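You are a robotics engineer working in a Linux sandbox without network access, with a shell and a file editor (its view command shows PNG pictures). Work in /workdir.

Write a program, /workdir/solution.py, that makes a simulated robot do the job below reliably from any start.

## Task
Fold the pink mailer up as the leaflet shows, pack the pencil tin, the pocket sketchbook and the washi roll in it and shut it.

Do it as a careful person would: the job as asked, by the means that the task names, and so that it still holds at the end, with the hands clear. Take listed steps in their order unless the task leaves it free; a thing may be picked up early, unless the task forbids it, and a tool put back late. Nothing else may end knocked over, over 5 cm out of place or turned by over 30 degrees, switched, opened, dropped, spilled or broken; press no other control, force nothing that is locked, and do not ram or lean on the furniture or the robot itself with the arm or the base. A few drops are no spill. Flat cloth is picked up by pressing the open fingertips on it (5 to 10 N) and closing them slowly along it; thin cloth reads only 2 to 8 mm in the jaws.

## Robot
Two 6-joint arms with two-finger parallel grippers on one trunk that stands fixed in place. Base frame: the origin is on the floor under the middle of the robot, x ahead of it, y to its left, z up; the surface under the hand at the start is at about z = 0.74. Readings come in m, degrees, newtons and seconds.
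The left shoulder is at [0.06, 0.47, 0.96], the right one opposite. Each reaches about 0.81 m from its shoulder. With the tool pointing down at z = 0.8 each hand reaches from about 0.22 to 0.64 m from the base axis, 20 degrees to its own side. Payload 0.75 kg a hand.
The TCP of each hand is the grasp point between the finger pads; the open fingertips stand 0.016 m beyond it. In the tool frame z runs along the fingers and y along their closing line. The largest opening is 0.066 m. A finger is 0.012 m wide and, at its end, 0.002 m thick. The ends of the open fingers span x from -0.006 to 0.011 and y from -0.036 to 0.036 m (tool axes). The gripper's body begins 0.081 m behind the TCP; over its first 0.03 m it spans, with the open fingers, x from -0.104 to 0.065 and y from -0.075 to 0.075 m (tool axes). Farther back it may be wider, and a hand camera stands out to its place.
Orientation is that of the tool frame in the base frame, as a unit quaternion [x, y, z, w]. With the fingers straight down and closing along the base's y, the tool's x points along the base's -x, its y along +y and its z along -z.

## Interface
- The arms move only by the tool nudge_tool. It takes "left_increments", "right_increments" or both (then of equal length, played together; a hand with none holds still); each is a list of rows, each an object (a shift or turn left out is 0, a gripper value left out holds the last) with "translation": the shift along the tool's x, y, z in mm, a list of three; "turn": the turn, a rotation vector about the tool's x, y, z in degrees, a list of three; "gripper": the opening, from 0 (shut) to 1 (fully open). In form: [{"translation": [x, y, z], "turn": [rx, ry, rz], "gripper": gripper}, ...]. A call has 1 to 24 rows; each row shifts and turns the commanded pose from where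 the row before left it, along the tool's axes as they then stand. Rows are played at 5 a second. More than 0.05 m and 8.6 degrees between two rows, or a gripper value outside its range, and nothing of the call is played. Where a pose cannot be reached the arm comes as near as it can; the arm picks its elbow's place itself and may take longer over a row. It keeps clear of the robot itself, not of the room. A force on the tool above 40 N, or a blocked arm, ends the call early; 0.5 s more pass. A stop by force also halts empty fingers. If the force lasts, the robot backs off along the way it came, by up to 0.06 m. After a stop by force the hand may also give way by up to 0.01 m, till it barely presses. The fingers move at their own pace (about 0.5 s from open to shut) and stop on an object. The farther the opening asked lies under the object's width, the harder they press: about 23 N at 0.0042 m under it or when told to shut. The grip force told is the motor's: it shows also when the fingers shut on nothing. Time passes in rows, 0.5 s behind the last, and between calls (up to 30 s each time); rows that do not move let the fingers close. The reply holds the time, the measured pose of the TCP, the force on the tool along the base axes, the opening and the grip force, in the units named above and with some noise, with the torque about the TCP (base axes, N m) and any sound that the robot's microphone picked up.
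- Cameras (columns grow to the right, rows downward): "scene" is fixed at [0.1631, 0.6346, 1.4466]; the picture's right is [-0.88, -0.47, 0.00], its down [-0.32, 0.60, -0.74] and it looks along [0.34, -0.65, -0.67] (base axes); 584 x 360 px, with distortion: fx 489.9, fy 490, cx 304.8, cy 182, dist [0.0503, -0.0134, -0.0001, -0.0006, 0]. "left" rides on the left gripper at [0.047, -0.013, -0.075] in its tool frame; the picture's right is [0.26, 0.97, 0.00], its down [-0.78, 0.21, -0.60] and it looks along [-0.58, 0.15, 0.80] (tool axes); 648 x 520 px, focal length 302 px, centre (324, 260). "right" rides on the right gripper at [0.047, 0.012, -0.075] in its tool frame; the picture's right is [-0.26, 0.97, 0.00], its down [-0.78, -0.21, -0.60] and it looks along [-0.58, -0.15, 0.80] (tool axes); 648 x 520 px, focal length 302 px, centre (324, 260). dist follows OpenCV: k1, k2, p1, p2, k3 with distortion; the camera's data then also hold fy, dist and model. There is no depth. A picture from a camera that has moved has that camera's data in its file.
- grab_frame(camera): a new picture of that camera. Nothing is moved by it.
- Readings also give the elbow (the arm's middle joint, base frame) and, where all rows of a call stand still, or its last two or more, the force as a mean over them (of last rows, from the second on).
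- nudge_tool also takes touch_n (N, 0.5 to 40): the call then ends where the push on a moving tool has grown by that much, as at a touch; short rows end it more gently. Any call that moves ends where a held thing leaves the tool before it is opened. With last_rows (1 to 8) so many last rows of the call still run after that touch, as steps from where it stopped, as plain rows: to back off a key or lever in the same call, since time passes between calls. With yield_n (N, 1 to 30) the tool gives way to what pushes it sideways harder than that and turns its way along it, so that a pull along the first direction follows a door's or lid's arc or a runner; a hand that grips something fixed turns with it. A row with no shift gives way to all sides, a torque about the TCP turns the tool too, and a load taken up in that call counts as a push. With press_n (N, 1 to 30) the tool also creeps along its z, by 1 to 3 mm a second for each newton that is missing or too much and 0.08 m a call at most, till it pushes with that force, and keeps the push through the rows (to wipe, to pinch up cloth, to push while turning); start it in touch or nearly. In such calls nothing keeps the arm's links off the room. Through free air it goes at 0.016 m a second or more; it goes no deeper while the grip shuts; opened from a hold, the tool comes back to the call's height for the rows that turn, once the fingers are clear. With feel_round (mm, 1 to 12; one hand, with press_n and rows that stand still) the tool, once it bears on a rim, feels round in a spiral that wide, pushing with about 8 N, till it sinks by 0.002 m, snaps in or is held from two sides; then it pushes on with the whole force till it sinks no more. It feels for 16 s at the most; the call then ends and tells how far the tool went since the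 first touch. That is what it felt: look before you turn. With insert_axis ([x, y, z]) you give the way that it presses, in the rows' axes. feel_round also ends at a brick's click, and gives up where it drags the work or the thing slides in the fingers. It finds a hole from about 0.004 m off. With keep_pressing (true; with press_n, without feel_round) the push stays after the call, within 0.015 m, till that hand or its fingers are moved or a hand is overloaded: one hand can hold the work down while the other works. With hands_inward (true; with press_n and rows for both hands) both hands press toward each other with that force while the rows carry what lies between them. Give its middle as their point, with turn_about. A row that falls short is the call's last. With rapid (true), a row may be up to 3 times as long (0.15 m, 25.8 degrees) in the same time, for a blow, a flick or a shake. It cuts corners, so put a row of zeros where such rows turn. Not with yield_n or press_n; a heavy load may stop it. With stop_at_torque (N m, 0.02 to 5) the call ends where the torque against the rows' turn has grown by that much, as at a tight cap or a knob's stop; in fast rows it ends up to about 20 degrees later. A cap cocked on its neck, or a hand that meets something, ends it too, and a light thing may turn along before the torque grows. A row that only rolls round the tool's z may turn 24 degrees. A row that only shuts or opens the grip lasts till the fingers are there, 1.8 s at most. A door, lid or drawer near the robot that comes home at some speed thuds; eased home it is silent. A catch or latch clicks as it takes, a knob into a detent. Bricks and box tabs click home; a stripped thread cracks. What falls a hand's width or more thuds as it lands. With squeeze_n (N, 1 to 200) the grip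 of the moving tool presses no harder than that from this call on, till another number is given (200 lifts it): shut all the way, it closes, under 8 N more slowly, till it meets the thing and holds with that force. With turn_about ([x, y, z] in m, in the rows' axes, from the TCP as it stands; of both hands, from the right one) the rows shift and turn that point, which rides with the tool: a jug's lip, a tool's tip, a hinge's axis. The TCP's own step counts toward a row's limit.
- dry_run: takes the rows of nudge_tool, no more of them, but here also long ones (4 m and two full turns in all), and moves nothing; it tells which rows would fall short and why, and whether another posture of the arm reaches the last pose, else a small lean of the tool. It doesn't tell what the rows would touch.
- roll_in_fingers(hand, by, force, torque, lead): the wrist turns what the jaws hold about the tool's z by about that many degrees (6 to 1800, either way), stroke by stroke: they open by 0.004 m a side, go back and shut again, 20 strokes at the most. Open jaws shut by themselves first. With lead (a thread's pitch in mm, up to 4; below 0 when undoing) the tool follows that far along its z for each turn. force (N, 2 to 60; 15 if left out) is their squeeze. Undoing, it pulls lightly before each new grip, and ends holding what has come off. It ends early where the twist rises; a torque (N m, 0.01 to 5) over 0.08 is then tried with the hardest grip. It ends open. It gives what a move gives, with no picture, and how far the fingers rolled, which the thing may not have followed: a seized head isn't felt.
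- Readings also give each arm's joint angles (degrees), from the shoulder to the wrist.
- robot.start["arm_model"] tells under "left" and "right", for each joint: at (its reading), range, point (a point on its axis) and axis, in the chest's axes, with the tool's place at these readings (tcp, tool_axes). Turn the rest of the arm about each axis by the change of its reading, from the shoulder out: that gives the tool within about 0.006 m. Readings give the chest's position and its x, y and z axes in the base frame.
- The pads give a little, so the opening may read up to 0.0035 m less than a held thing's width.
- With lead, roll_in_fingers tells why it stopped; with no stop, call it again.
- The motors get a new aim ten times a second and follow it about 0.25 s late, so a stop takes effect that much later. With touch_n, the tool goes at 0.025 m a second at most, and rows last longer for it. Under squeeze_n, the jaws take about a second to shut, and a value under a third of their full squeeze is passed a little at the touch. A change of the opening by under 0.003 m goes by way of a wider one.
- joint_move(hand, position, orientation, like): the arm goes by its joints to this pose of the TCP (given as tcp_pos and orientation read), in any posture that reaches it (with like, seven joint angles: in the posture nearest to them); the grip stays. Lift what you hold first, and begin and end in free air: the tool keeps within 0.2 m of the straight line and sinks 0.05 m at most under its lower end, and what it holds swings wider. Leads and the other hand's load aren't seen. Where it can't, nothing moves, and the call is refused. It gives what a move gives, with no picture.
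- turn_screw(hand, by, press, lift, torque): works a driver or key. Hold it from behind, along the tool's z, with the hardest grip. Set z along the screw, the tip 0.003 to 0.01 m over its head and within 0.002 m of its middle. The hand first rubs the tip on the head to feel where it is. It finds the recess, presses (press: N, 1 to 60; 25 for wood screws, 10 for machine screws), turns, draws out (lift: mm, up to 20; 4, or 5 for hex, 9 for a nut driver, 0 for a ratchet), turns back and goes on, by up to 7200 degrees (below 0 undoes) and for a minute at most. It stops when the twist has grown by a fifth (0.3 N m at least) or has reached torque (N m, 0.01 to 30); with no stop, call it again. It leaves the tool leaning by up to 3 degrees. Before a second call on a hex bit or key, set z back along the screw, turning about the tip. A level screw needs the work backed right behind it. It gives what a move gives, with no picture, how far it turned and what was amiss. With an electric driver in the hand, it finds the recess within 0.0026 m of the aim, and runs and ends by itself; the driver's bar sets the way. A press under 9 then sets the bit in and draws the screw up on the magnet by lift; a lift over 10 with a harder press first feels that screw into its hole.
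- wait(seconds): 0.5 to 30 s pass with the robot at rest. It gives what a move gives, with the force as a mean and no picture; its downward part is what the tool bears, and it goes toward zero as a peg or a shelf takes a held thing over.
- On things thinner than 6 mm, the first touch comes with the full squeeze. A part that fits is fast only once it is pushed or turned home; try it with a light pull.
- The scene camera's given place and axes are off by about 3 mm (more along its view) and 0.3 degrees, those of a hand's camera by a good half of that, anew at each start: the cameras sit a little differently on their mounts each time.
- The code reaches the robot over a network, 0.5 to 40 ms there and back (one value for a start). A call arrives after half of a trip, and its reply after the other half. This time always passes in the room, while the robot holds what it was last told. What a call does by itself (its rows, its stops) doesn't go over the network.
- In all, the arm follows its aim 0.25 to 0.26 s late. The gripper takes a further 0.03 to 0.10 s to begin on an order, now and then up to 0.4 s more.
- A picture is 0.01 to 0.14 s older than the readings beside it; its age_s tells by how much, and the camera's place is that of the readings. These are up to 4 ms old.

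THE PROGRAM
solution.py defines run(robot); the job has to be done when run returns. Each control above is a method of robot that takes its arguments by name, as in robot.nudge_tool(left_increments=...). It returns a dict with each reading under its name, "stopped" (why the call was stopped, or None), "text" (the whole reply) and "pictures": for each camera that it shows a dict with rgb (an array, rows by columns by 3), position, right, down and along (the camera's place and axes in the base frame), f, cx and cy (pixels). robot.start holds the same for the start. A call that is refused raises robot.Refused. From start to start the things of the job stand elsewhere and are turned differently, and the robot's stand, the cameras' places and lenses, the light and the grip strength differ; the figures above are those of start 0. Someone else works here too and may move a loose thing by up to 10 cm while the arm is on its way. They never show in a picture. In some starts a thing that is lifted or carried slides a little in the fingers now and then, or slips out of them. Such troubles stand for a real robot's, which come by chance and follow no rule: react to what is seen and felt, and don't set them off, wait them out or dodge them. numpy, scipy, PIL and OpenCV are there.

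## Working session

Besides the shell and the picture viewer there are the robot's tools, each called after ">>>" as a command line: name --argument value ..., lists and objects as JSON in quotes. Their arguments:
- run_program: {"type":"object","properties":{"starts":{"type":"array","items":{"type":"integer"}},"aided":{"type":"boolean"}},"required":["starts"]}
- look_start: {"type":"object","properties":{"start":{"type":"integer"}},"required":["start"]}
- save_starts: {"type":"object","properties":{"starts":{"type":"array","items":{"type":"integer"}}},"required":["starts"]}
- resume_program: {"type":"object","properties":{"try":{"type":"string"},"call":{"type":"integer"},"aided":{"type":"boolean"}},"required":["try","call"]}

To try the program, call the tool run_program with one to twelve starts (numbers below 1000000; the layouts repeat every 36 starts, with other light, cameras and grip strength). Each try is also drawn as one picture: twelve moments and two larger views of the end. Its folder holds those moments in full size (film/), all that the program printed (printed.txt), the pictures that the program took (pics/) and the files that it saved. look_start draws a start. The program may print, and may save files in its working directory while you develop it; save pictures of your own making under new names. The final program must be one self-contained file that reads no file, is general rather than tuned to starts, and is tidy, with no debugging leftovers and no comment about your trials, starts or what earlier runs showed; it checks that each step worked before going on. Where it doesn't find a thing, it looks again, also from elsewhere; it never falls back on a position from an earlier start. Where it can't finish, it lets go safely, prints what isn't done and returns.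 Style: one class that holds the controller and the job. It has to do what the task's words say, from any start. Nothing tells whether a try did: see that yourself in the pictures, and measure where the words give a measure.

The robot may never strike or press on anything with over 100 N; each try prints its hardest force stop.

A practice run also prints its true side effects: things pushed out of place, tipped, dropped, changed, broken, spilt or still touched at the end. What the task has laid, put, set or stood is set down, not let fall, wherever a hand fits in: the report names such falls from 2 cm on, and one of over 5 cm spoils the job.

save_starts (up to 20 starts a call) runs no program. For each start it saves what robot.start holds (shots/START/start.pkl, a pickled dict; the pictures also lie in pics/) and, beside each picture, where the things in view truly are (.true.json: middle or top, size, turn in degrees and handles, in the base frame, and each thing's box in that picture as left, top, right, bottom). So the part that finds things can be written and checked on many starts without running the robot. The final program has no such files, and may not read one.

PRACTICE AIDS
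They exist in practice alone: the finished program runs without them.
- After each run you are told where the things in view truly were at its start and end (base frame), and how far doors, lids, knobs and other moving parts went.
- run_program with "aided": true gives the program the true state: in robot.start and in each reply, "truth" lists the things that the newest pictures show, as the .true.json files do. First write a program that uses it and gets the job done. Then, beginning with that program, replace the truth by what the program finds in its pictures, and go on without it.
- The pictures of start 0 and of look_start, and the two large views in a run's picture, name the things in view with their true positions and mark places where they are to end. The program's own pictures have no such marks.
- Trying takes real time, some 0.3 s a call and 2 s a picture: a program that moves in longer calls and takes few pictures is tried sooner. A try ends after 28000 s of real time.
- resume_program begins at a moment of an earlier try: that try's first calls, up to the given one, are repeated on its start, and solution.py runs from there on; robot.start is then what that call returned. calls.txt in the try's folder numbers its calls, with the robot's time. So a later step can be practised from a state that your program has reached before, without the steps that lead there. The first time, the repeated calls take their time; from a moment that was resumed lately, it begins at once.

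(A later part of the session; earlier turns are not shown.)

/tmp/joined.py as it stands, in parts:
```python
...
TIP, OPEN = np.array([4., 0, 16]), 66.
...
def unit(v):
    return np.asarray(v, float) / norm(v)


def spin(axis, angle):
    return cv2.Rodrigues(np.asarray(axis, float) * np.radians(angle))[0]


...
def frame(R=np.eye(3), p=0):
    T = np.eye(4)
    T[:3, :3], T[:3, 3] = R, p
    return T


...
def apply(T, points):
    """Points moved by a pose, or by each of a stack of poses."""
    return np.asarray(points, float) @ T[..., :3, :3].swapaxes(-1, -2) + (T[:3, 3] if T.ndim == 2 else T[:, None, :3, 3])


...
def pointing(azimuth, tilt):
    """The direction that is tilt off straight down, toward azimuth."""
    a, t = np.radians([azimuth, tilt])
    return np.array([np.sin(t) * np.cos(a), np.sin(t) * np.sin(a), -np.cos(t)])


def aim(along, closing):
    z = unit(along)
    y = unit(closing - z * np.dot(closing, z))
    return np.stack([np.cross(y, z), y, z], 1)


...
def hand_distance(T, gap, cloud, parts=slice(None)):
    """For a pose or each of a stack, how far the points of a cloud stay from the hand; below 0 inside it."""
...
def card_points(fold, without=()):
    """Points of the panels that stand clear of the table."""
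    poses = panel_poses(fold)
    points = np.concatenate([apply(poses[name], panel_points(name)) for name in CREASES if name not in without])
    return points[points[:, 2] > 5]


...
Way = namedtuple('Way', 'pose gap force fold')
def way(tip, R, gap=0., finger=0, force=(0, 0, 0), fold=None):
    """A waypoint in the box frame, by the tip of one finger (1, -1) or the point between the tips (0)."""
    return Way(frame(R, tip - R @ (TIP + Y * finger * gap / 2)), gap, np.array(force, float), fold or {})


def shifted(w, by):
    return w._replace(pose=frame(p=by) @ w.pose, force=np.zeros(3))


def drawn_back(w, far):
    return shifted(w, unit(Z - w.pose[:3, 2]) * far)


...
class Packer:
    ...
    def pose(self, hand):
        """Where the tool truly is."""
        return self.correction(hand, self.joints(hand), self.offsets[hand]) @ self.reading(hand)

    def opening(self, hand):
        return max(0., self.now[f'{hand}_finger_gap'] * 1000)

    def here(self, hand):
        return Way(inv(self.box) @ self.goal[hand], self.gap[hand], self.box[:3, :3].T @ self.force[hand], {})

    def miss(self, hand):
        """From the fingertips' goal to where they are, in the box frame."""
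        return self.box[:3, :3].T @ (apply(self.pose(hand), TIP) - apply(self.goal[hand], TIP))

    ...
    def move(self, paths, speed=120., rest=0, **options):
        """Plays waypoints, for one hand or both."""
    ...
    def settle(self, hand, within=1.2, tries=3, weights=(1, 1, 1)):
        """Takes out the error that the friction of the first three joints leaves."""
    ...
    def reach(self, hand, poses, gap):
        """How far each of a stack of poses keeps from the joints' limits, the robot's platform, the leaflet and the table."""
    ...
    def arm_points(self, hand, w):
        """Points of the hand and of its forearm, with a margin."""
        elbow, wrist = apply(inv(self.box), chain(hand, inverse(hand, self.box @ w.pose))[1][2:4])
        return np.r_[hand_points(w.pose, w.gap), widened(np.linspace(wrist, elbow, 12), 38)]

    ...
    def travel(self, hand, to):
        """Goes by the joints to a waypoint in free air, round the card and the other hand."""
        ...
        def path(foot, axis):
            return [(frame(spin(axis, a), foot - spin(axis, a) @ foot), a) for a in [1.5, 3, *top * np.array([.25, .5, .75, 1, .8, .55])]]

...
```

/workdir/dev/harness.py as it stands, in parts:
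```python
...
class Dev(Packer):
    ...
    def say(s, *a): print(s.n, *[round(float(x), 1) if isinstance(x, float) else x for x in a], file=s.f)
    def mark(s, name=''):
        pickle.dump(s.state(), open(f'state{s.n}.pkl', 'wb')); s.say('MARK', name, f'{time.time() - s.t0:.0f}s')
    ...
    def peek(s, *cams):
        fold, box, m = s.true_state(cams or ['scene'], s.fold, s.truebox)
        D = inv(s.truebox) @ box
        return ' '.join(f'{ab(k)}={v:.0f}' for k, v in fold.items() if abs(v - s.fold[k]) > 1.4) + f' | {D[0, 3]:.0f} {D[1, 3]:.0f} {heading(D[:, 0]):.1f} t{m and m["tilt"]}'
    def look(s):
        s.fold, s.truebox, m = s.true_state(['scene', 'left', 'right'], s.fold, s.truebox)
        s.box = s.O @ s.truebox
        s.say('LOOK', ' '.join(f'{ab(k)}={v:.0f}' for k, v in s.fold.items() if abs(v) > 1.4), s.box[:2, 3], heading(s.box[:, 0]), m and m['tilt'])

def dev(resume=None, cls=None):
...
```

>>> resume_program --try "060_start29" --call 387 --aided true

```text
start 29: the program ran to its end; ended at 693 s after 40 calls; force stops 0; side effects: parcel right roll is still touched; parcel right inner is still touched; parcel lid is still touched; picture: runs/061_start29/film.png
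truly, at the start (base frame, m): pink mailer middle [0.366, -0.065, 0.741], turned -102.0 degrees; pencil tin middle [0.52, 0.273, 0.754], turned -90.0 degrees; pink mailer inside top [0.37, -0.066, 0.743], turned -102.0 degrees; pocket sketchbook middle [0.367, 0.285, 0.754], turned -11.0 degrees; washi roll middle [0.445, 0.279, 0.754], turned -95.0 degrees; pink mailer front wall middle [0.286, -0.048, 0.741], turned to 0.0 degrees (shut 90.0, open 0.0); pink mailer back wall middle [0.448, -0.083, 0.741], turned to -0.0 degrees (shut 90.0, open 0.0); pink mailer right outer wall middle [0.342, -0.178, 0.741], turned to -0.0 degrees (shut 90.0, open 0.0); pink mailer right front ear middle [0.265, -0.148, 0.741], turned to -0.0 degrees (shut 90.0, open 0.0); order board middle [0.445, 0.279, 0.745], turned -95.0 degrees; pink mailer left front ear middle [0.308, 0.052, 0.741], turned to -0.0 degrees (shut 90.0, open 0.0); pink mailer left outer wall middle [0.39, 0.047, 0.741], turned to -0.0 degrees (shut 90.0, open 0.0); pink mailer right back ear middle [0.425, -0.182, 0.741], turned to 0.0 degrees (shut 90.0, open 0.0); pink mailer right wall top middle [0.335, -0.212, 0.741], turned to -0.0 degrees (shut 90.0, open 0.0); pink mailer left back ear middle [0.468, 0.018, 0.741], turned to 0.0 degrees (shut 90.0, open 0.0); pink mailer left wall top middle [0.398, 0.081, 0.741], turned to -0.0 degrees (shut 90.0, open 0.0)
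truly, at the end (base frame, m): pink mailer middle [0.41, -0.06, 0.741], turned -87.0 degrees; pencil tin middle [0.52, 0.273, 0.754], turned -90.0 degrees; pink mailer inside top [0.414, -0.059, 0.743], turned -87.0 degrees; pocket sketchbook middle [0.367, 0.285, 0.754], turned -11.0 degrees; washi roll middle [0.445, 0.279, 0.754], turned -95.0 degrees; pink mailer right front ear middle [0.381, -0.142, 0.775], turned to 89.8 degrees (shut 90.0, open 0.0); pink mailer right wall top middle [0.415, -0.139, 0.806], turned to 69.6 degrees (shut 90.0, open 0.0); pink mailer right inner wall middle [0.415, -0.136, 0.776], turned to 109.1 degrees (shut 90.0, open 0.0); pink mailer right outer wall middle [0.415, -0.143, 0.773], turned to 90.3 degrees (shut 90.0, open 0.0); pink mailer right back ear middle [0.448, -0.137, 0.775], turned to 89.9 degrees (shut 90.0, open 0.0); pink mailer front wall middle [0.354, -0.063, 0.772], turned to 81.4 degrees (shut 90.0, open 0.0); pink mailer right lid wing middle [0.508, -0.148, 0.842], turned to 13.0 degrees (shut 90.0, open 0.0); pink mailer back wall middle [0.466, -0.056, 0.773], turned to 81.2 degrees (shut 90.0, open 0.0); pink mailer lid middle [0.507, -0.054, 0.839], turned to -36.7 degrees (shut 90.0, open 0.0); pink mailer left front ear middle [0.369, 0.027, 0.774], turned to 65.8 degrees (shut 90.0, open 0.0); pink mailer left back ear middle [0.442, 0.035, 0.774], turned to 54.7 degrees (shut 90.0, open 0.0)
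truly, parts that move: pink mailer front wall turns from 90 (shut) to 0 (open) degrees: 0 at the start, 0 to 86.4 on the way, 81.4 at the end; pink mailer back wall turns from 90 (shut) to 0 (open) degrees: -0 at the start, -0 to 91.4 on the way, 81.2 at the end; pink mailer right outer wall turns from 90 (shut) to 0 (open) degrees: -0 at the start, -0 to 90.3 on the way, 90.3 at the end; pink mailer right front ear turns from 90 (shut) to 0 (open) degrees: -0 at the start, -0 to 89.9 on the way, 89.8 at the end; pink mailer left front ear turns from 90 (shut) to 0 (open) degrees: -0 at the start, -0 to 71.6 on the way, 65.8 at the end; pink mailer left outer wall turns from 90 (shut) to 0 (open) degrees: -0 at the start, -0 to 3.4 on the way, 0.1 at the end; pink mailer right back ear turns from 90 (shut) to 0 (open) degrees: 0 at the start, 0 to 90.4 on the way, 89.9 at the end; pink mailer right wall top turns from 90 (shut) to 0 (open) degrees: -0 at the start, -0 to 71.3 on the way, 69.6 at the end
```

```bash
cd /workdir && ./o | grep -v -e force -e tool
```

```text
392 LOOK FW=86 BW=91 L=-35 LFE=66 LBE=55 LIW=11 RFE=90 RBE=90 RLW=13 ROW=90 RWT=70 RIW=110 [409.6 -51.7] -84.7 0
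392 [ 81.4 -17.2 12.6]
395 open 20.0 1.3 [ 2. -1. -1.] [ 0. -0. -3.] FW=82 RWT=66 RIW=104 | 8 0 -0.6 t3
398 regrip 8.3 22.3 [ 1. -1. -0.] [-0. 1. 0.] FW=81 | 3 4 -2.1 t2
401 drag 8.4 22.0 [ 3. -3. -5.] [-2. -2. 22.] FW=81 RWT=71 RIW=109 | 5 2 -3.1 t0
405 LOOK FW=81 BW=83 L=-35 LFE=66 LBE=55 LIW=11 RFE=89 RBE=90 RLW=13 ROW=90 RWT=71 RIW=108 [413.8 -55.9] -87.3 0
405 MARK 20s
405 room -9.8 [92. 16.3 72.2] [ 85.3 -22.9 -46.9] [-45.3 12.2 -88.3]
405 travel left 1 0 8
407 NOTE left hand out of reach, approached as far as the arm can: row 3 (row 3: joint 2 at its end (1 is at the shoulder); short by 0.015 m and 1.0 degrees)
412 over 14.6 0.0 [-5. -4. -3.] [ 3. -2. 0.] | -0 0 -0.0 t1
412 MARK 28s
413 NOTE left hand out of reach, approached as far as the arm can: row 1 (row 1: joint 2 at its end (1 is at the shoulder); short by 0.008 m and 0.0 degrees)
415 6 14.6 0.1 [-6. -5. 5.] [ 3. -4. -1.] | -0 0 -0.0 t2
418 14 14.6 0.4 [ -7. -11. -1.] [ 7. -8. 6.] | -3 1 -0.5 t0
421 shut 9.0 7.8 [ -7. -12. -1.] [ 5. -5. 6.] L=-36 RIW=110 | -2 -3 0.9 t0
422 NOTE left hand out of reach, approached as far as the arm can: row 1 (row 1: joint 2 at its end (1 is at the shoulder); short by 0.031 m and 3.0 degrees)
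424 24 9.0 7.5 [ -7. -12. -1.] [ 6. -5. 7.] L=-36 RIW=110 | -2 -3 0.9 t0
427 open 13.9 0.9 [ -7. -12. -1.] [ 5. -7. 6.] L=-37 | -2 -3 0.9 t0
427 MARK 43s
427 MARK end 43s
```

```bash
cd /workdir && cat > solution.py <<'E'
import sys; sys.path.insert(0,'/workdir/dev')
from harness import *
def job(s):
    hand='right'
    def tell(t,h='right'): s.say(t,round(s.opening(hand),1),s.now[hand+'_grasp_force'],s.miss(h).round(),np.array(s.now[h+'_force']).round(),s.peek(hand,'left'))
    w=s.here(hand); by=np.array([-38,-25,0])
    s.move({hand:[w._replace(gap=0)]},30,rest=5); s.move({hand:[shifted(w,by)._replace(gap=0)]},40,rest=2); s.look()
    s.goal[hand]=s.pose(hand); w=s.here(hand)._replace(gap=14); s.say(apply(w.pose,TIP))
    s.move({hand:[w]},30,rest=3)
    turns=[aim(pointing(az,t),spin(Z,az)@Y*f) for t,az,f in itertools.product((48,54),(15,0,-15),(1,-1))]
    poses=np.array([way(np.array([78,y,69])+unit(R[:,2]*61+R[:,0]*22*np.sign(R[2,0]))*10+R[:,0]*5.5*np.sign(R[2,0]),R).pose for y in (12,20,28) for R in turns])
    room=np.minimum(s.reach('left',frame(p=-12*Z)@poses,0),s.reach('left',poses@frame(p=-50*Z),0))
    cloud=np.r_[s.arm_points('right',s.here('right')),card_points(s.fold,('right wall top','right inner wall','right outer wall','right back ear'))]
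    room=np.minimum(room,hand_distance(poses,0,cloud)); i=room.argmax(); h=Way(poses[i],0.,np.zeros(3),{})
    s.say('room',room[i],apply(h.pose,TIP),h.pose[:3,2]*100,h.pose[:3,0]*100)
    s.travel('left',drawn_back(h,60)); s.move({'left':[shifted(h,Z*10)]}); s.settle('left',1.5,3,(1,1,0)); tell('over','left'); s.mark()
    for f in (6,14,22):
        s.move({'left':[shifted(h,-Z*2)._replace(force=-Z*f)]},20,rest=2); tell(f,'left')
    s.move({hand:[w._replace(gap=0)]},30,rest=8,squeeze_n=7); tell('shut','left')
    s.move({hand:[w._replace(gap=0)]},30,rest=8,squeeze_n=15); tell('shut','left')
    s.move({hand:[w._replace(gap=14)]},30,rest=3); tell('open','left')
    s.mark()
run=dev(('061_start29',405))(job)
E
```

```text
(no output)
```

>>> resume_program --try "061_start29" --call 405 --aided true

```text
start 29: the program ran to its end; ended at 702 s after 30 calls; force stops 0; side effects: parcel right side is still touched; parcel right roll is still touched; parcel right inner is still touched; parcel lid is still touched; picture: runs/062_start29/film.png
truly, at the start (base frame, m): pink mailer middle [0.366, -0.065, 0.741], turned -102.0 degrees; pencil tin middle [0.52, 0.273, 0.754], turned -90.0 degrees; pink mailer inside top [0.37, -0.066, 0.743], turned -102.0 degrees; pocket sketchbook middle [0.367, 0.285, 0.754], turned -11.0 degrees; washi roll middle [0.445, 0.279, 0.754], turned -95.0 degrees; pink mailer front wall middle [0.286, -0.048, 0.741], turned to 0.0 degrees (shut 90.0, open 0.0); pink mailer back wall middle [0.448, -0.083, 0.741], turned to -0.0 degrees (shut 90.0, open 0.0); pink mailer right outer wall middle [0.342, -0.178, 0.741], turned to -0.0 degrees (shut 90.0, open 0.0); pink mailer right front ear middle [0.265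, -0.148, 0.741], turned to -0.0 degrees (shut 90.0, open 0.0); order board middle [0.445, 0.279, 0.745], turned -95.0 degrees; pink mailer left front ear middle [0.308, 0.052, 0.741], turned to -0.0 degrees (shut 90.0, open 0.0); pink mailer left outer wall middle [0.39, 0.047, 0.741], turned to -0.0 degrees (shut 90.0, open 0.0); pink mailer right back ear middle [0.425, -0.182, 0.741], turned to 0.0 degrees (shut 90.0, open 0.0); pink mailer right wall top middle [0.335, -0.212, 0.741], turned to -0.0 degrees (shut 90.0, open 0.0); pink mailer left back ear middle [0.468, 0.018, 0.741], turned to 0.0 degrees (shut 90.0, open 0.0); pink mailer left wall top middle [0.398, 0.081, 0.741], turned to -0.0 degrees (shut 90.0, open 0.0)
truly, at the end (base frame, m): pink mailer middle [0.39, -0.026, 0.741], turned -88.0 degrees; pencil tin middle [0.52, 0.273, 0.754], turned -90.0 degrees; pink mailer inside top [0.394, -0.025, 0.743], turned -88.0 degrees; pocket sketchbook middle [0.367, 0.285, 0.754], turned -11.0 degrees; washi roll middle [0.445, 0.279, 0.754], turned -95.0 degrees; pink mailer right front ear middle [0.359, -0.107, 0.775], turned to 89.5 degrees (shut 90.0, open 0.0); pink mailer right wall top middle [0.393, -0.106, 0.806], turned to 69.6 degrees (shut 90.0, open 0.0); pink mailer right inner wall middle [0.393, -0.101, 0.776], turned to 106.9 degrees (shut 90.0, open 0.0); pink mailer right outer wall middle [0.393, -0.109, 0.773], turned to 89.9 degrees (shut 90.0, open 0.0); pink mailer right back ear middle [0.427, -0.104, 0.775], turned to 90.1 degrees (shut 90.0, open 0.0); pink mailer right lid wing middle [0.487, -0.117, 0.842], turned to 13.0 degrees (shut 90.0, open 0.0); pink mailer front wall middle [0.334, -0.028, 0.772], turned to 81.3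 degrees (shut 90.0, open 0.0); pink mailer back wall middle [0.446, -0.024, 0.773], turned to 80.9 degrees (shut 90.0, open 0.0); pink mailer lid middle [0.487, -0.022, 0.839], turned to -36.6 degrees (shut 90.0, open 0.0); pink mailer left front ear middle [0.351, 0.062, 0.774], turned to 65.8 degrees (shut 90.0, open 0.0); pink mailer tuck flap middle [0.543, -0.02, 0.893], turned to -0.9 degrees (shut 90.0, open 0.0)
truly, parts that move: pink mailer front wall turns from 90 (shut) to 0 (open) degrees: 0 at the start, 0 to 86.4 on the way, 81.3 at the end; pink mailer back wall turns from 90 (shut) to 0 (open) degrees: -0 at the start, -0 to 91.3 on the way, 80.9 at the end; pink mailer right outer wall turns from 90 (shut) to 0 (open) degrees: -0 at the start, -0 to 90.3 on the way, 89.9 at the end; pink mailer right front ear turns from 90 (shut) to 0 (open) degrees: -0 at the start, -0 to 89.9 on the way, 89.5 at the end; pink mailer left front ear turns from 90 (shut) to 0 (open) degrees: -0 at the start, -0 to 66.3 on the way, 65.8 at the end; pink mailer left outer wall turns from 90 (shut) to 0 (open) degrees: -0 at the start, -0 to 0.9 on the way, 0.3 at the end; pink mailer right back ear turns from 90 (shut) to 0 (open) degrees: 0 at the start, 0 to 90.2 on the way, 90.1 at the end; pink mailer right wall top turns from 90 (shut) to 0 (open) degrees: -0 at the start, -0 to 71.3 on the way, 69.6 at the end
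```

```bash
cd /workdir && ./o | grep -v -e force -e tool
```

```text
410 LOOK FW=81 BW=82 L=-33 LFE=66 LBE=55 LIW=11 RFE=90 RBE=90 RLW=13 ROW=90 RWT=70 RIW=110 [390.4 -18.8] -88.1 0
410 [ 81.1 -21.1 25.9]
411 room -4.0 [90.4 16.7 70.7] [ 78.1 -20.9 -58.8] [-56.8 15.2 -80.9]
411 travel left 7 6 6
417 over 14.1 0.9 [-1. 1. -6.] [ 8. -8. -3.] RWT=68 RIW=106 | 2 0 0.4 t0
417 MARK 21s
420 6 13.6 0.8 [ 0. 2. -1.] [-2. 6. 11.] BW=81 L=-37 RWT=69 RIW=106 | 2 0 0.4 t0
423 14 13.6 0.1 [ 0. 3. -1.] [-0. 2. 19.] BW=81 L=-36 RIW=106 | 2 0 0.4 t0
426 22 13.6 0.5 [ 0. 3. -1.] [-1. 2. 28.] BW=81 L=-36 RIW=105 | 2 0 0.7 t0
429 shut 9.0 4.7 [ 0. 3. -1.] [-2. 3. 28.] BW=81 L=-36 | 1 0 0.2 t0
432 shut 8.7 15.5 [ 0. 3. -1.] [-1. 2. 26.] BW=81 L=-36 | 1 1 0.2 t0
435 open 13.6 0.3 [ 0. 3. -1.] [-0. 0. 26.] BW=81 L=-37 RIW=107 | 1 0 0.2 t0
435 MARK 49s
435 MARK end 49s
```

```bash
cd /workdir; ls; ls runs | tail -8; wc -l src/* dev/*.py; cat src/a_geom.py
```

```text
dev
o
pics
runs
shots
solution.py
src
start0
view
055_start29
056_start29
057_start29
058_start29
059_start29
060_start29
061_start29
062_start29
  331 src/a_geom.py
  267 src/b_motion.py
  243 src/c_job.py
   25 dev/box.py
   41 dev/coll.py
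   23 dev/diag.py
   53 dev/fake.py
   92 dev/harness.py
   32 dev/kin.py
  295 dev/lib.py
   72 dev/model.py
   17 dev/montage.py
   11 dev/sheet.py
   12 dev/show.py
   28 dev/t1.py
   12 dev/t10.py
    8 dev/t11.py
   13 dev/t12.py
   44 dev/t2.py
   14 dev/t20.py
    4 dev/t21.py
   16 dev/t22.py
   12 dev/t23.py
   10 dev/t24.py
   12 dev/t2b.py
   39 dev/t3.py
   24 dev/t4.py
   27 dev/t5.py
    8 dev/t6.py
   14 dev/t7.py
    9 dev/t8.py
   22 dev/t9.py
    6 dev/tr.py
   28 dev/util.py
 1864 total
"""Folds the roll-end mailer, packs it and shuts it. Lengths are in mm, angles in degrees, forces in N.

Box frame: origin under the middle of the base, x to the right side wall, y to the lid, z up.
"""
import functools
import itertools
import re
from collections import namedtuple

import cv2
import numpy as np
from scipy.spatial import ConvexHull
from scipy.spatial.transform import Rotation

inv, norm = np.linalg.inv, np.linalg.norm
X, Y, Z = np.eye(3)
Halt = RuntimeError

# ---------------------------------------------------------------- the robot

HANDS = ('left', 'right')
OTHER = {'left': 'right', 'right': 'left'}
SIDE = {'left': -1, 'right': 1}
SHOULDER = {'left': np.array([60., 470, 960]), 'right': np.array([60., -470, 960])}
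SENSE = {'left': np.array([-1., 1, 1, -1, 1, -1]), 'right': np.ones(6)}
UPPER_ARM, BEND, FOREARM, HAND = np.hypot(300, 60), np.arctan2(60, 300), 300., 199.7
LIMITS = np.array([[-170, -100, 36, -168, 14, -170], [170, 68, 172, 168, 102, 170]], float)
DEAD_BAND = np.array([.2, .82, .42, .2, .28, .25])
STIFFNESS = np.array([1150, 4600, 4000, 900, 1100, 200.])  # N mm a degree
TIP, OPEN = np.array([4., 0, 16]), 66.
TABLE, PLATFORM = 740., (170., 833.)


def unit(v):
    return np.asarray(v, float) / norm(v)


def spin(axis, angle):
    return cv2.Rodrigues(np.asarray(axis, float) * np.radians(angle))[0]


def rotvec(R):
    return Rotation.from_matrix(R).as_rotvec(degrees=True)


def frame(R=np.eye(3), p=0):
    T = np.eye(4)
    T[:3, :3], T[:3, 3] = R, p
    return T


def planar(x, y, yaw, z=TABLE):
    return frame(spin(Z, yaw), [x, y, z])


def heading(v):
    return np.degrees(np.arctan2(v[1], v[0]))


def wrap(angle, period=360):
    return (angle + period / 2) % period - period / 2


def apply(T, points):
    """Points moved by a pose, or by each of a stack of poses."""
    return np.asarray(points, float) @ T[..., :3, :3].swapaxes(-1, -2) + (T[:3, 3] if T.ndim == 2 else T[:, None, :3, 3])


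def between(A, B, t):
    return frame(A[:3, :3] @ spin(rotvec(A[:3, :3].T @ B[:3, :3]), t), A[:3, 3] + (B[:3, 3] - A[:3, 3]) * t)


def apart(A, B):
    """Distance and angle between two poses."""
    return norm(A[:3, 3] - B[:3, 3]), np.degrees(np.arccos(np.clip((np.sum(A[:3, :3] * B[:3, :3]) - 1) / 2, -1, 1)))


def pointing(azimuth, tilt):
    """The direction that is tilt off straight down, toward azimuth."""
    a, t = np.radians([azimuth, tilt])
    return np.array([np.sin(t) * np.cos(a), np.sin(t) * np.sin(a), -np.cos(t)])


def aim(along, closing):
    z = unit(along)
    y = unit(closing - z * np.dot(closing, z))
    return np.stack([np.cross(y, z), y, z], 1)


def basic(k, angle):
    R = np.eye(3)
    i, j = (k + 1) % 3, (k + 2) % 3
    R[i, i] = R[j, j] = np.cos(angle)
    R[j, i] = np.sin(angle)
    R[i, j] = -R[j, i]
    return R


def chain(hand, q):
    """Joint axes, a point on each, and the tool's pose."""
    a = np.radians(q) * SENSE[hand]
    turret = basic(2, a[0])
    elbow = SHOULDER[hand] + turret @ basic(1, a[1]) @ [60, 0, 300]
    fore = turret @ basic(1, a[1] + a[2] - np.pi / 2)
    wrist = elbow + fore[:, 0] * FOREARM
    rolled = fore @ basic(0, a[3])
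    last = rolled @ basic(1, a[4]) @ basic(0, a[5])
    axes = np.array([Z, turret[:, 1], turret[:, 1], fore[:, 0], rolled[:, 1], last[:, 0]]) * SENSE[hand][:, None]
    points = np.array([SHOULDER[hand], SHOULDER[hand], elbow, wrist, wrist, wrist])
    return axes, points, frame(last @ basic(1, np.pi / 2), wrist + last[:, 0] * HAND)


def forward(hand, q):
    return chain(hand, q)[2]


def inverse(hand, T):
    """Joint angles for a tool pose or a stack of them; out of reach the elbow comes out straight, beyond LIMITS."""
    x, y, z, p = T[..., :3, :].T
    w = (p.T - z.T * HAND - SHOULDER[hand]).T
    bend = np.arccos(np.clip(((w * w).sum(0) - UPPER_ARM ** 2 - FOREARM ** 2) / (2 * UPPER_ARM * FOREARM), -1, 1))
    a0, a2 = np.arctan2(w[1], w[0]), bend + BEND
    a1 = (np.arctan2(np.hypot(w[0], w[1]), w[2]) - BEND
          - np.arctan2(FOREARM * np.sin(bend), UPPER_ARM + FOREARM * np.cos(bend)))

    def along_forearm(v, pitch=a1 + a2):
        return (v[0] * np.cos(a0) + v[1] * np.sin(a0)) * np.sin(pitch) + v[2] * np.cos(pitch)

    wrist = (np.arctan2(z[1] * np.cos(a0) - z[0] * np.sin(a0), along_forearm(z, a1 + a2 + np.pi / 2)),
             np.arccos(np.clip(along_forearm(z), -1, 1)), np.arctan2(along_forearm(y), -along_forearm(x)))
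    return np.degrees([a0, a1, a2, *wrist]).T * SENSE[hand]


def tip_jacobian(hand, q):
    axes, points, T = chain(hand, q)
    return np.cross(axes, apply(T, TIP) - points).T


def corners(xs, ys, zs):
    return np.array(list(itertools.product(xs, ys, zs)), float)


@functools.lru_cache(None)
def gripper(gap):
    """The hand as convex parts, the two fingers first: for each its planes and points along its edges."""
    g = gap / 2
    shapes = [np.r_[corners((-1.5, 9.5), (s * g, s * (g + 2.5)), (16,)),
                    corners((-27, 29), (s * (g + 4), s * (g + 25)), (-45, -72))] for s in (1, -1)]
    shapes += [corners((-26, 28), (-75, 75), (-99, -73)), corners((-34, 34), (-32, 32), (-230, -80)),
               corners((-110, -35), (-24, 24), (-137, -95)), corners((30, 63), (-26, 26), (-97, -68))]
    parts = []
    for shape in shapes:
        planes = np.unique(ConvexHull(shape).equations.round(5), axis=0)
        lies = np.abs(shape @ planes[:, :3].T + planes[:, 3]) < .01
        edges = [np.linspace(shape[i], shape[j], int(norm(shape[i] - shape[j]) / 16) + 2)
                 for i, j in itertools.combinations(range(len(shape)), 2) if (lies[i] & lies[j]).sum() >= 2]
        parts.append((planes, np.unique(np.concatenate(edges).round(2), axis=0)))
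    return parts


FINGERS, BODY = slice(2), slice(2, None)


def hand_points(T, gap, parts=slice(None)):
    return apply(T, np.concatenate([points for _, points in gripper(round(gap))[parts]]))


def hand_distance(T, gap, cloud, parts=slice(None)):
    """For a pose or each of a stack, how far the points of a cloud stay from the hand; below 0 inside it."""
    if T.ndim == 2:
        return hand_distance(T[None], gap, cloud, parts)[0]
    if not len(T):
        return np.zeros(0)
    if len(T) > 64:
        return np.concatenate([hand_distance(T[i:i + 64], gap, cloud, parts) for i in range(0, len(T), 64)])
    back, least = inv(T), np.full(len(T), 40.)
    for planes, points in gripper(round(gap))[parts]:
        span = apply(T, points[::3]).reshape(-1, 3)
        near = cloud[((cloud > span.min(0) - 55) & (cloud < span.max(0) + 55)).all(1)]
        heights = (planes @ back).astype(np.float32) @ np.c_[near, np.ones(len(near))].T.astype(np.float32)
        least = np.minimum(least, heights.max(1).min(1, initial=40))
    return least


def thinned(cloud, cell):
    return cloud[np.unique((cloud / cell).round() @ [1e6, 1e3, 1], return_index=True)[1]]


# ---------------------------------------------------------------- the mailer

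Panel = namedtuple('Panel', 'parent hinge out outline')
CARD = 3.
KEEPS = .6  # the share of a fold that the card keeps once it has been held for a while


def blank():
    """The panels of the flat blank: parent, a point of the crease, the way out from it, and the outline."""
    def both(half):
        return half + [(-x, y) for x, y in half[::-1]]

    def placed(outline, sx, sy=1):
        return [(x * sx, y * sy) for x, y in outline]

    ear = [(80, 54.5), (123, 54.5), (127.1, 58), (127.1, 96.3), (102.7, 110.7), (80, 112.4)]
    wing = [(72, 116), (84, 119.3), (97.3, 126.6), (112.4, 140.7), (125.8, 159), (125.8, 188.3), (72, 207.7)]
    panels = {'base': (None, (0, 0), Y, both([(83.2, -51.5), (83.2, 51.5)])),
              'front wall': ('base', (0, -51.5), -Y, both([(80, -51.5), (80, -114.3)])),
              'back wall': ('base', (0, 51.5), Y, both([(80, 51.5), (80, 114.6)])),
              'lid': ('back wall', (0, 114.6), Y, both([(72, 114.6), (72, 214.4)])),
              'tuck flap': ('lid', (0, 214.4), Y, both([(67.3, 214.4), (67.3, 252), (64.4, 261), (57.7, 267.3), (49, 270.5)]))}
    for side, s in SIDE.items():
        for name, parent, x, outline in (
                ('front ear', 'front wall', 80, placed(ear, s, -1)),
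                ('back ear', 'back wall', 80, placed(ear, s)),
                ('lid wing', 'lid', 72, placed(wing, s)),
                ('outer wall', 'base', 83.2, placed([(83.2, -53), (146.4, -53), (146.4, 53), (83.2, 53)], s)),
                ('wall top', f'{side} outer wall', 146.4, placed([(146.4, -48.5), (153.1, -48.7), (153.1, 48.7), (146.4, 48.5)], s)),
                ('inner wall', f'{side} wall top', 153.1, placed([(153.1, -48.7), (214, -45.9), (214, 45.9), (153.1, 48.7)], s))):
            panels[f'{side} {name}'] = (parent, (x * s, 0), X * s, outline)
    return {name: Panel(parent, np.array([*hinge, CARD / 2]), out, np.array(outline, float))
            for name, (parent, hinge, out, outline) in panels.items()}


PANELS = blank()
CREASES = list(PANELS)[1:]


def by_fold(function):
    """Remembers what a function gave for the latest crease angles."""
    cached = functools.lru_cache(400)(lambda angles, *more: function(dict(zip(CREASES, angles)), *more))
    return lambda fold, *more: cached(tuple(fold[name] for name in CREASES), *more)


@by_fold
def panel_poses(fold):
    """For each panel the map from the flat blank into the box frame."""
    poses = {'base': np.eye(4)}
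    for name in CREASES:
        panel = PANELS[name]
        R = spin((panel.out[1], -panel.out[0], 0), fold[name])
        poses[name] = poses[panel.parent] @ frame(R, panel.hinge - R @ panel.hinge)
    return poses


@functools.lru_cache(None)
def panel_points(name):
    outline = PANELS[name].outline
    rim = [np.linspace(a, b, int(norm(a - b) / 5) + 2)[:-1] for a, b in zip(outline, np.roll(outline, -1, 0))]
    grid = corners(*[np.arange(lo, hi, 11) for lo, hi in zip(outline.min(0), outline.max(0))], [1])
    points = np.concatenate(rim + [grid[(grid @ ConvexHull(outline).equations.T).max(1) < -3, :2]])
    return np.c_[points, np.full(len(points), CARD / 2)]


@by_fold
def card_points(fold, without=()):
    """Points of the panels that stand clear of the table."""
    poses = panel_poses(fold)
    points = np.concatenate([apply(poses[name], panel_points(name)) for name in CREASES if name not in without])
    return points[points[:, 2] > 5]


def widened(cloud, by):
    """A cloud with a margin, which may differ from point to point."""
    return np.concatenate([cloud + step * by for step in np.r_[np.eye(3), -np.eye(3)]])


@by_fold
def card_shell(fold):
    """The panels with a margin that grows with the height, as the doubt about their place does."""
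    points = card_points(fold)
    return thinned(np.r_[points, widened(points, np.clip(points[:, 2:] / 5 - 10, 0, 14))], 7)


Way = namedtuple('Way', 'pose gap force fold')


def way(tip, R, gap=0., finger=0, force=(0, 0, 0), fold=None):
    """A waypoint in the box frame, by the tip of one finger (1, -1) or the point between the tips (0)."""
    return Way(frame(R, tip - R @ (TIP + Y * finger * gap / 2)), gap, np.array(force, float), fold or {})


def shifted(w, by):
    return w._replace(pose=frame(p=by) @ w.pose, force=np.zeros(3))


def drawn_back(w, far):
    return shifted(w, unit(Z - w.pose[:3, 2]) * far)


TURNS = np.array([frame(aim(pointing(azimuth, tilt), spin(Z, azimuth + roll) @ X))
                  for tilt, azimuth, roll in itertools.product(range(10, 65, 9), range(0, 360, 12), range(0, 360, 30))])

SKIN = np.concatenate([np.linspace((x0, y * 2.5, 16), (x1, y * 29, -45), 30) for x0, x1 in ((-1.5, -27), (9.5, 29)) for y in (1, -1)])


def against(name, T, point, spread):
    """The poses in which shut fingers touch the outer face of a panel that lies at T, or its edge, near a point of it."""
    local = frame(T[:3, :3].T) @ TURNS
    local = local[local[:, 2, 2] > -.05]
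    local[:, :3, 3] = [*point, 0] - local[:, :3, :3] @ TIP
    skin, sides = apply(local, SKIN), ConvexHull(PANELS[name].outline).equations
    height = np.where((skin[..., :2] @ sides[:, :2].T + sides[:, 2]).max(2) < 0, skin[..., 2], -np.inf)
    local[:, 2, 3] -= height.max(1)
    return T @ local[norm(skin[np.arange(len(skin)), height.argmax(1), :2] - point, axis=1) < spread]


def sole(R, gap=0.):
    """How far the lowest corner of a fingertip (of both, if shut) lies under the tip's middle."""
    return 5 * abs(R[2, 0]) + (0 if gap else 2.5 * abs(R[2, 1]))


@functools.lru_cache(None)
def patch(name, x, y):
    """Dense points of a panel's outer face round one of its points."""
    outline = PANELS[name].outline
    rim = [np.linspace(a, b, int(norm(a - b) / 1.5) + 2) for a, b in zip(outline, np.roll(outline, -1, 0))]
    grid = corners(*[np.arange(-21, 22, 1.5) + c for c in (x, y)], [1])
    points = np.concatenate(rim + [grid[(grid @ ConvexHull(outline).equations.T).max(1) < 0, :2]])
    return np.c_[points, np.zeros(len(points))]


def touching(w, cloud, away, finger=0):
    """The waypoint moved along away till its finger (0: both) just touches the cloud."""
    local, along = (cloud - w.pose[:3, 3]) @ w.pose[:3, :3], away @ w.pose[:3, :3]
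    shifts = []
    for planes, _ in gripper(round(w.gap))[{1: slice(1), -1: slice(1, 2), 0: FINGERS}[finger]]:
        rate = planes[:, :3] @ along + 1e-9
        t = (local @ planes[:, :3].T + planes[:, 3]) / rate
        enter, leave = t[:, rate > 0].max(1), t[:, rate < 0].min(1)
        shifts += list(leave[enter <= leave])
    return w._replace(pose=frame(p=away * max(shifts, default=0)) @ w.pose)
```

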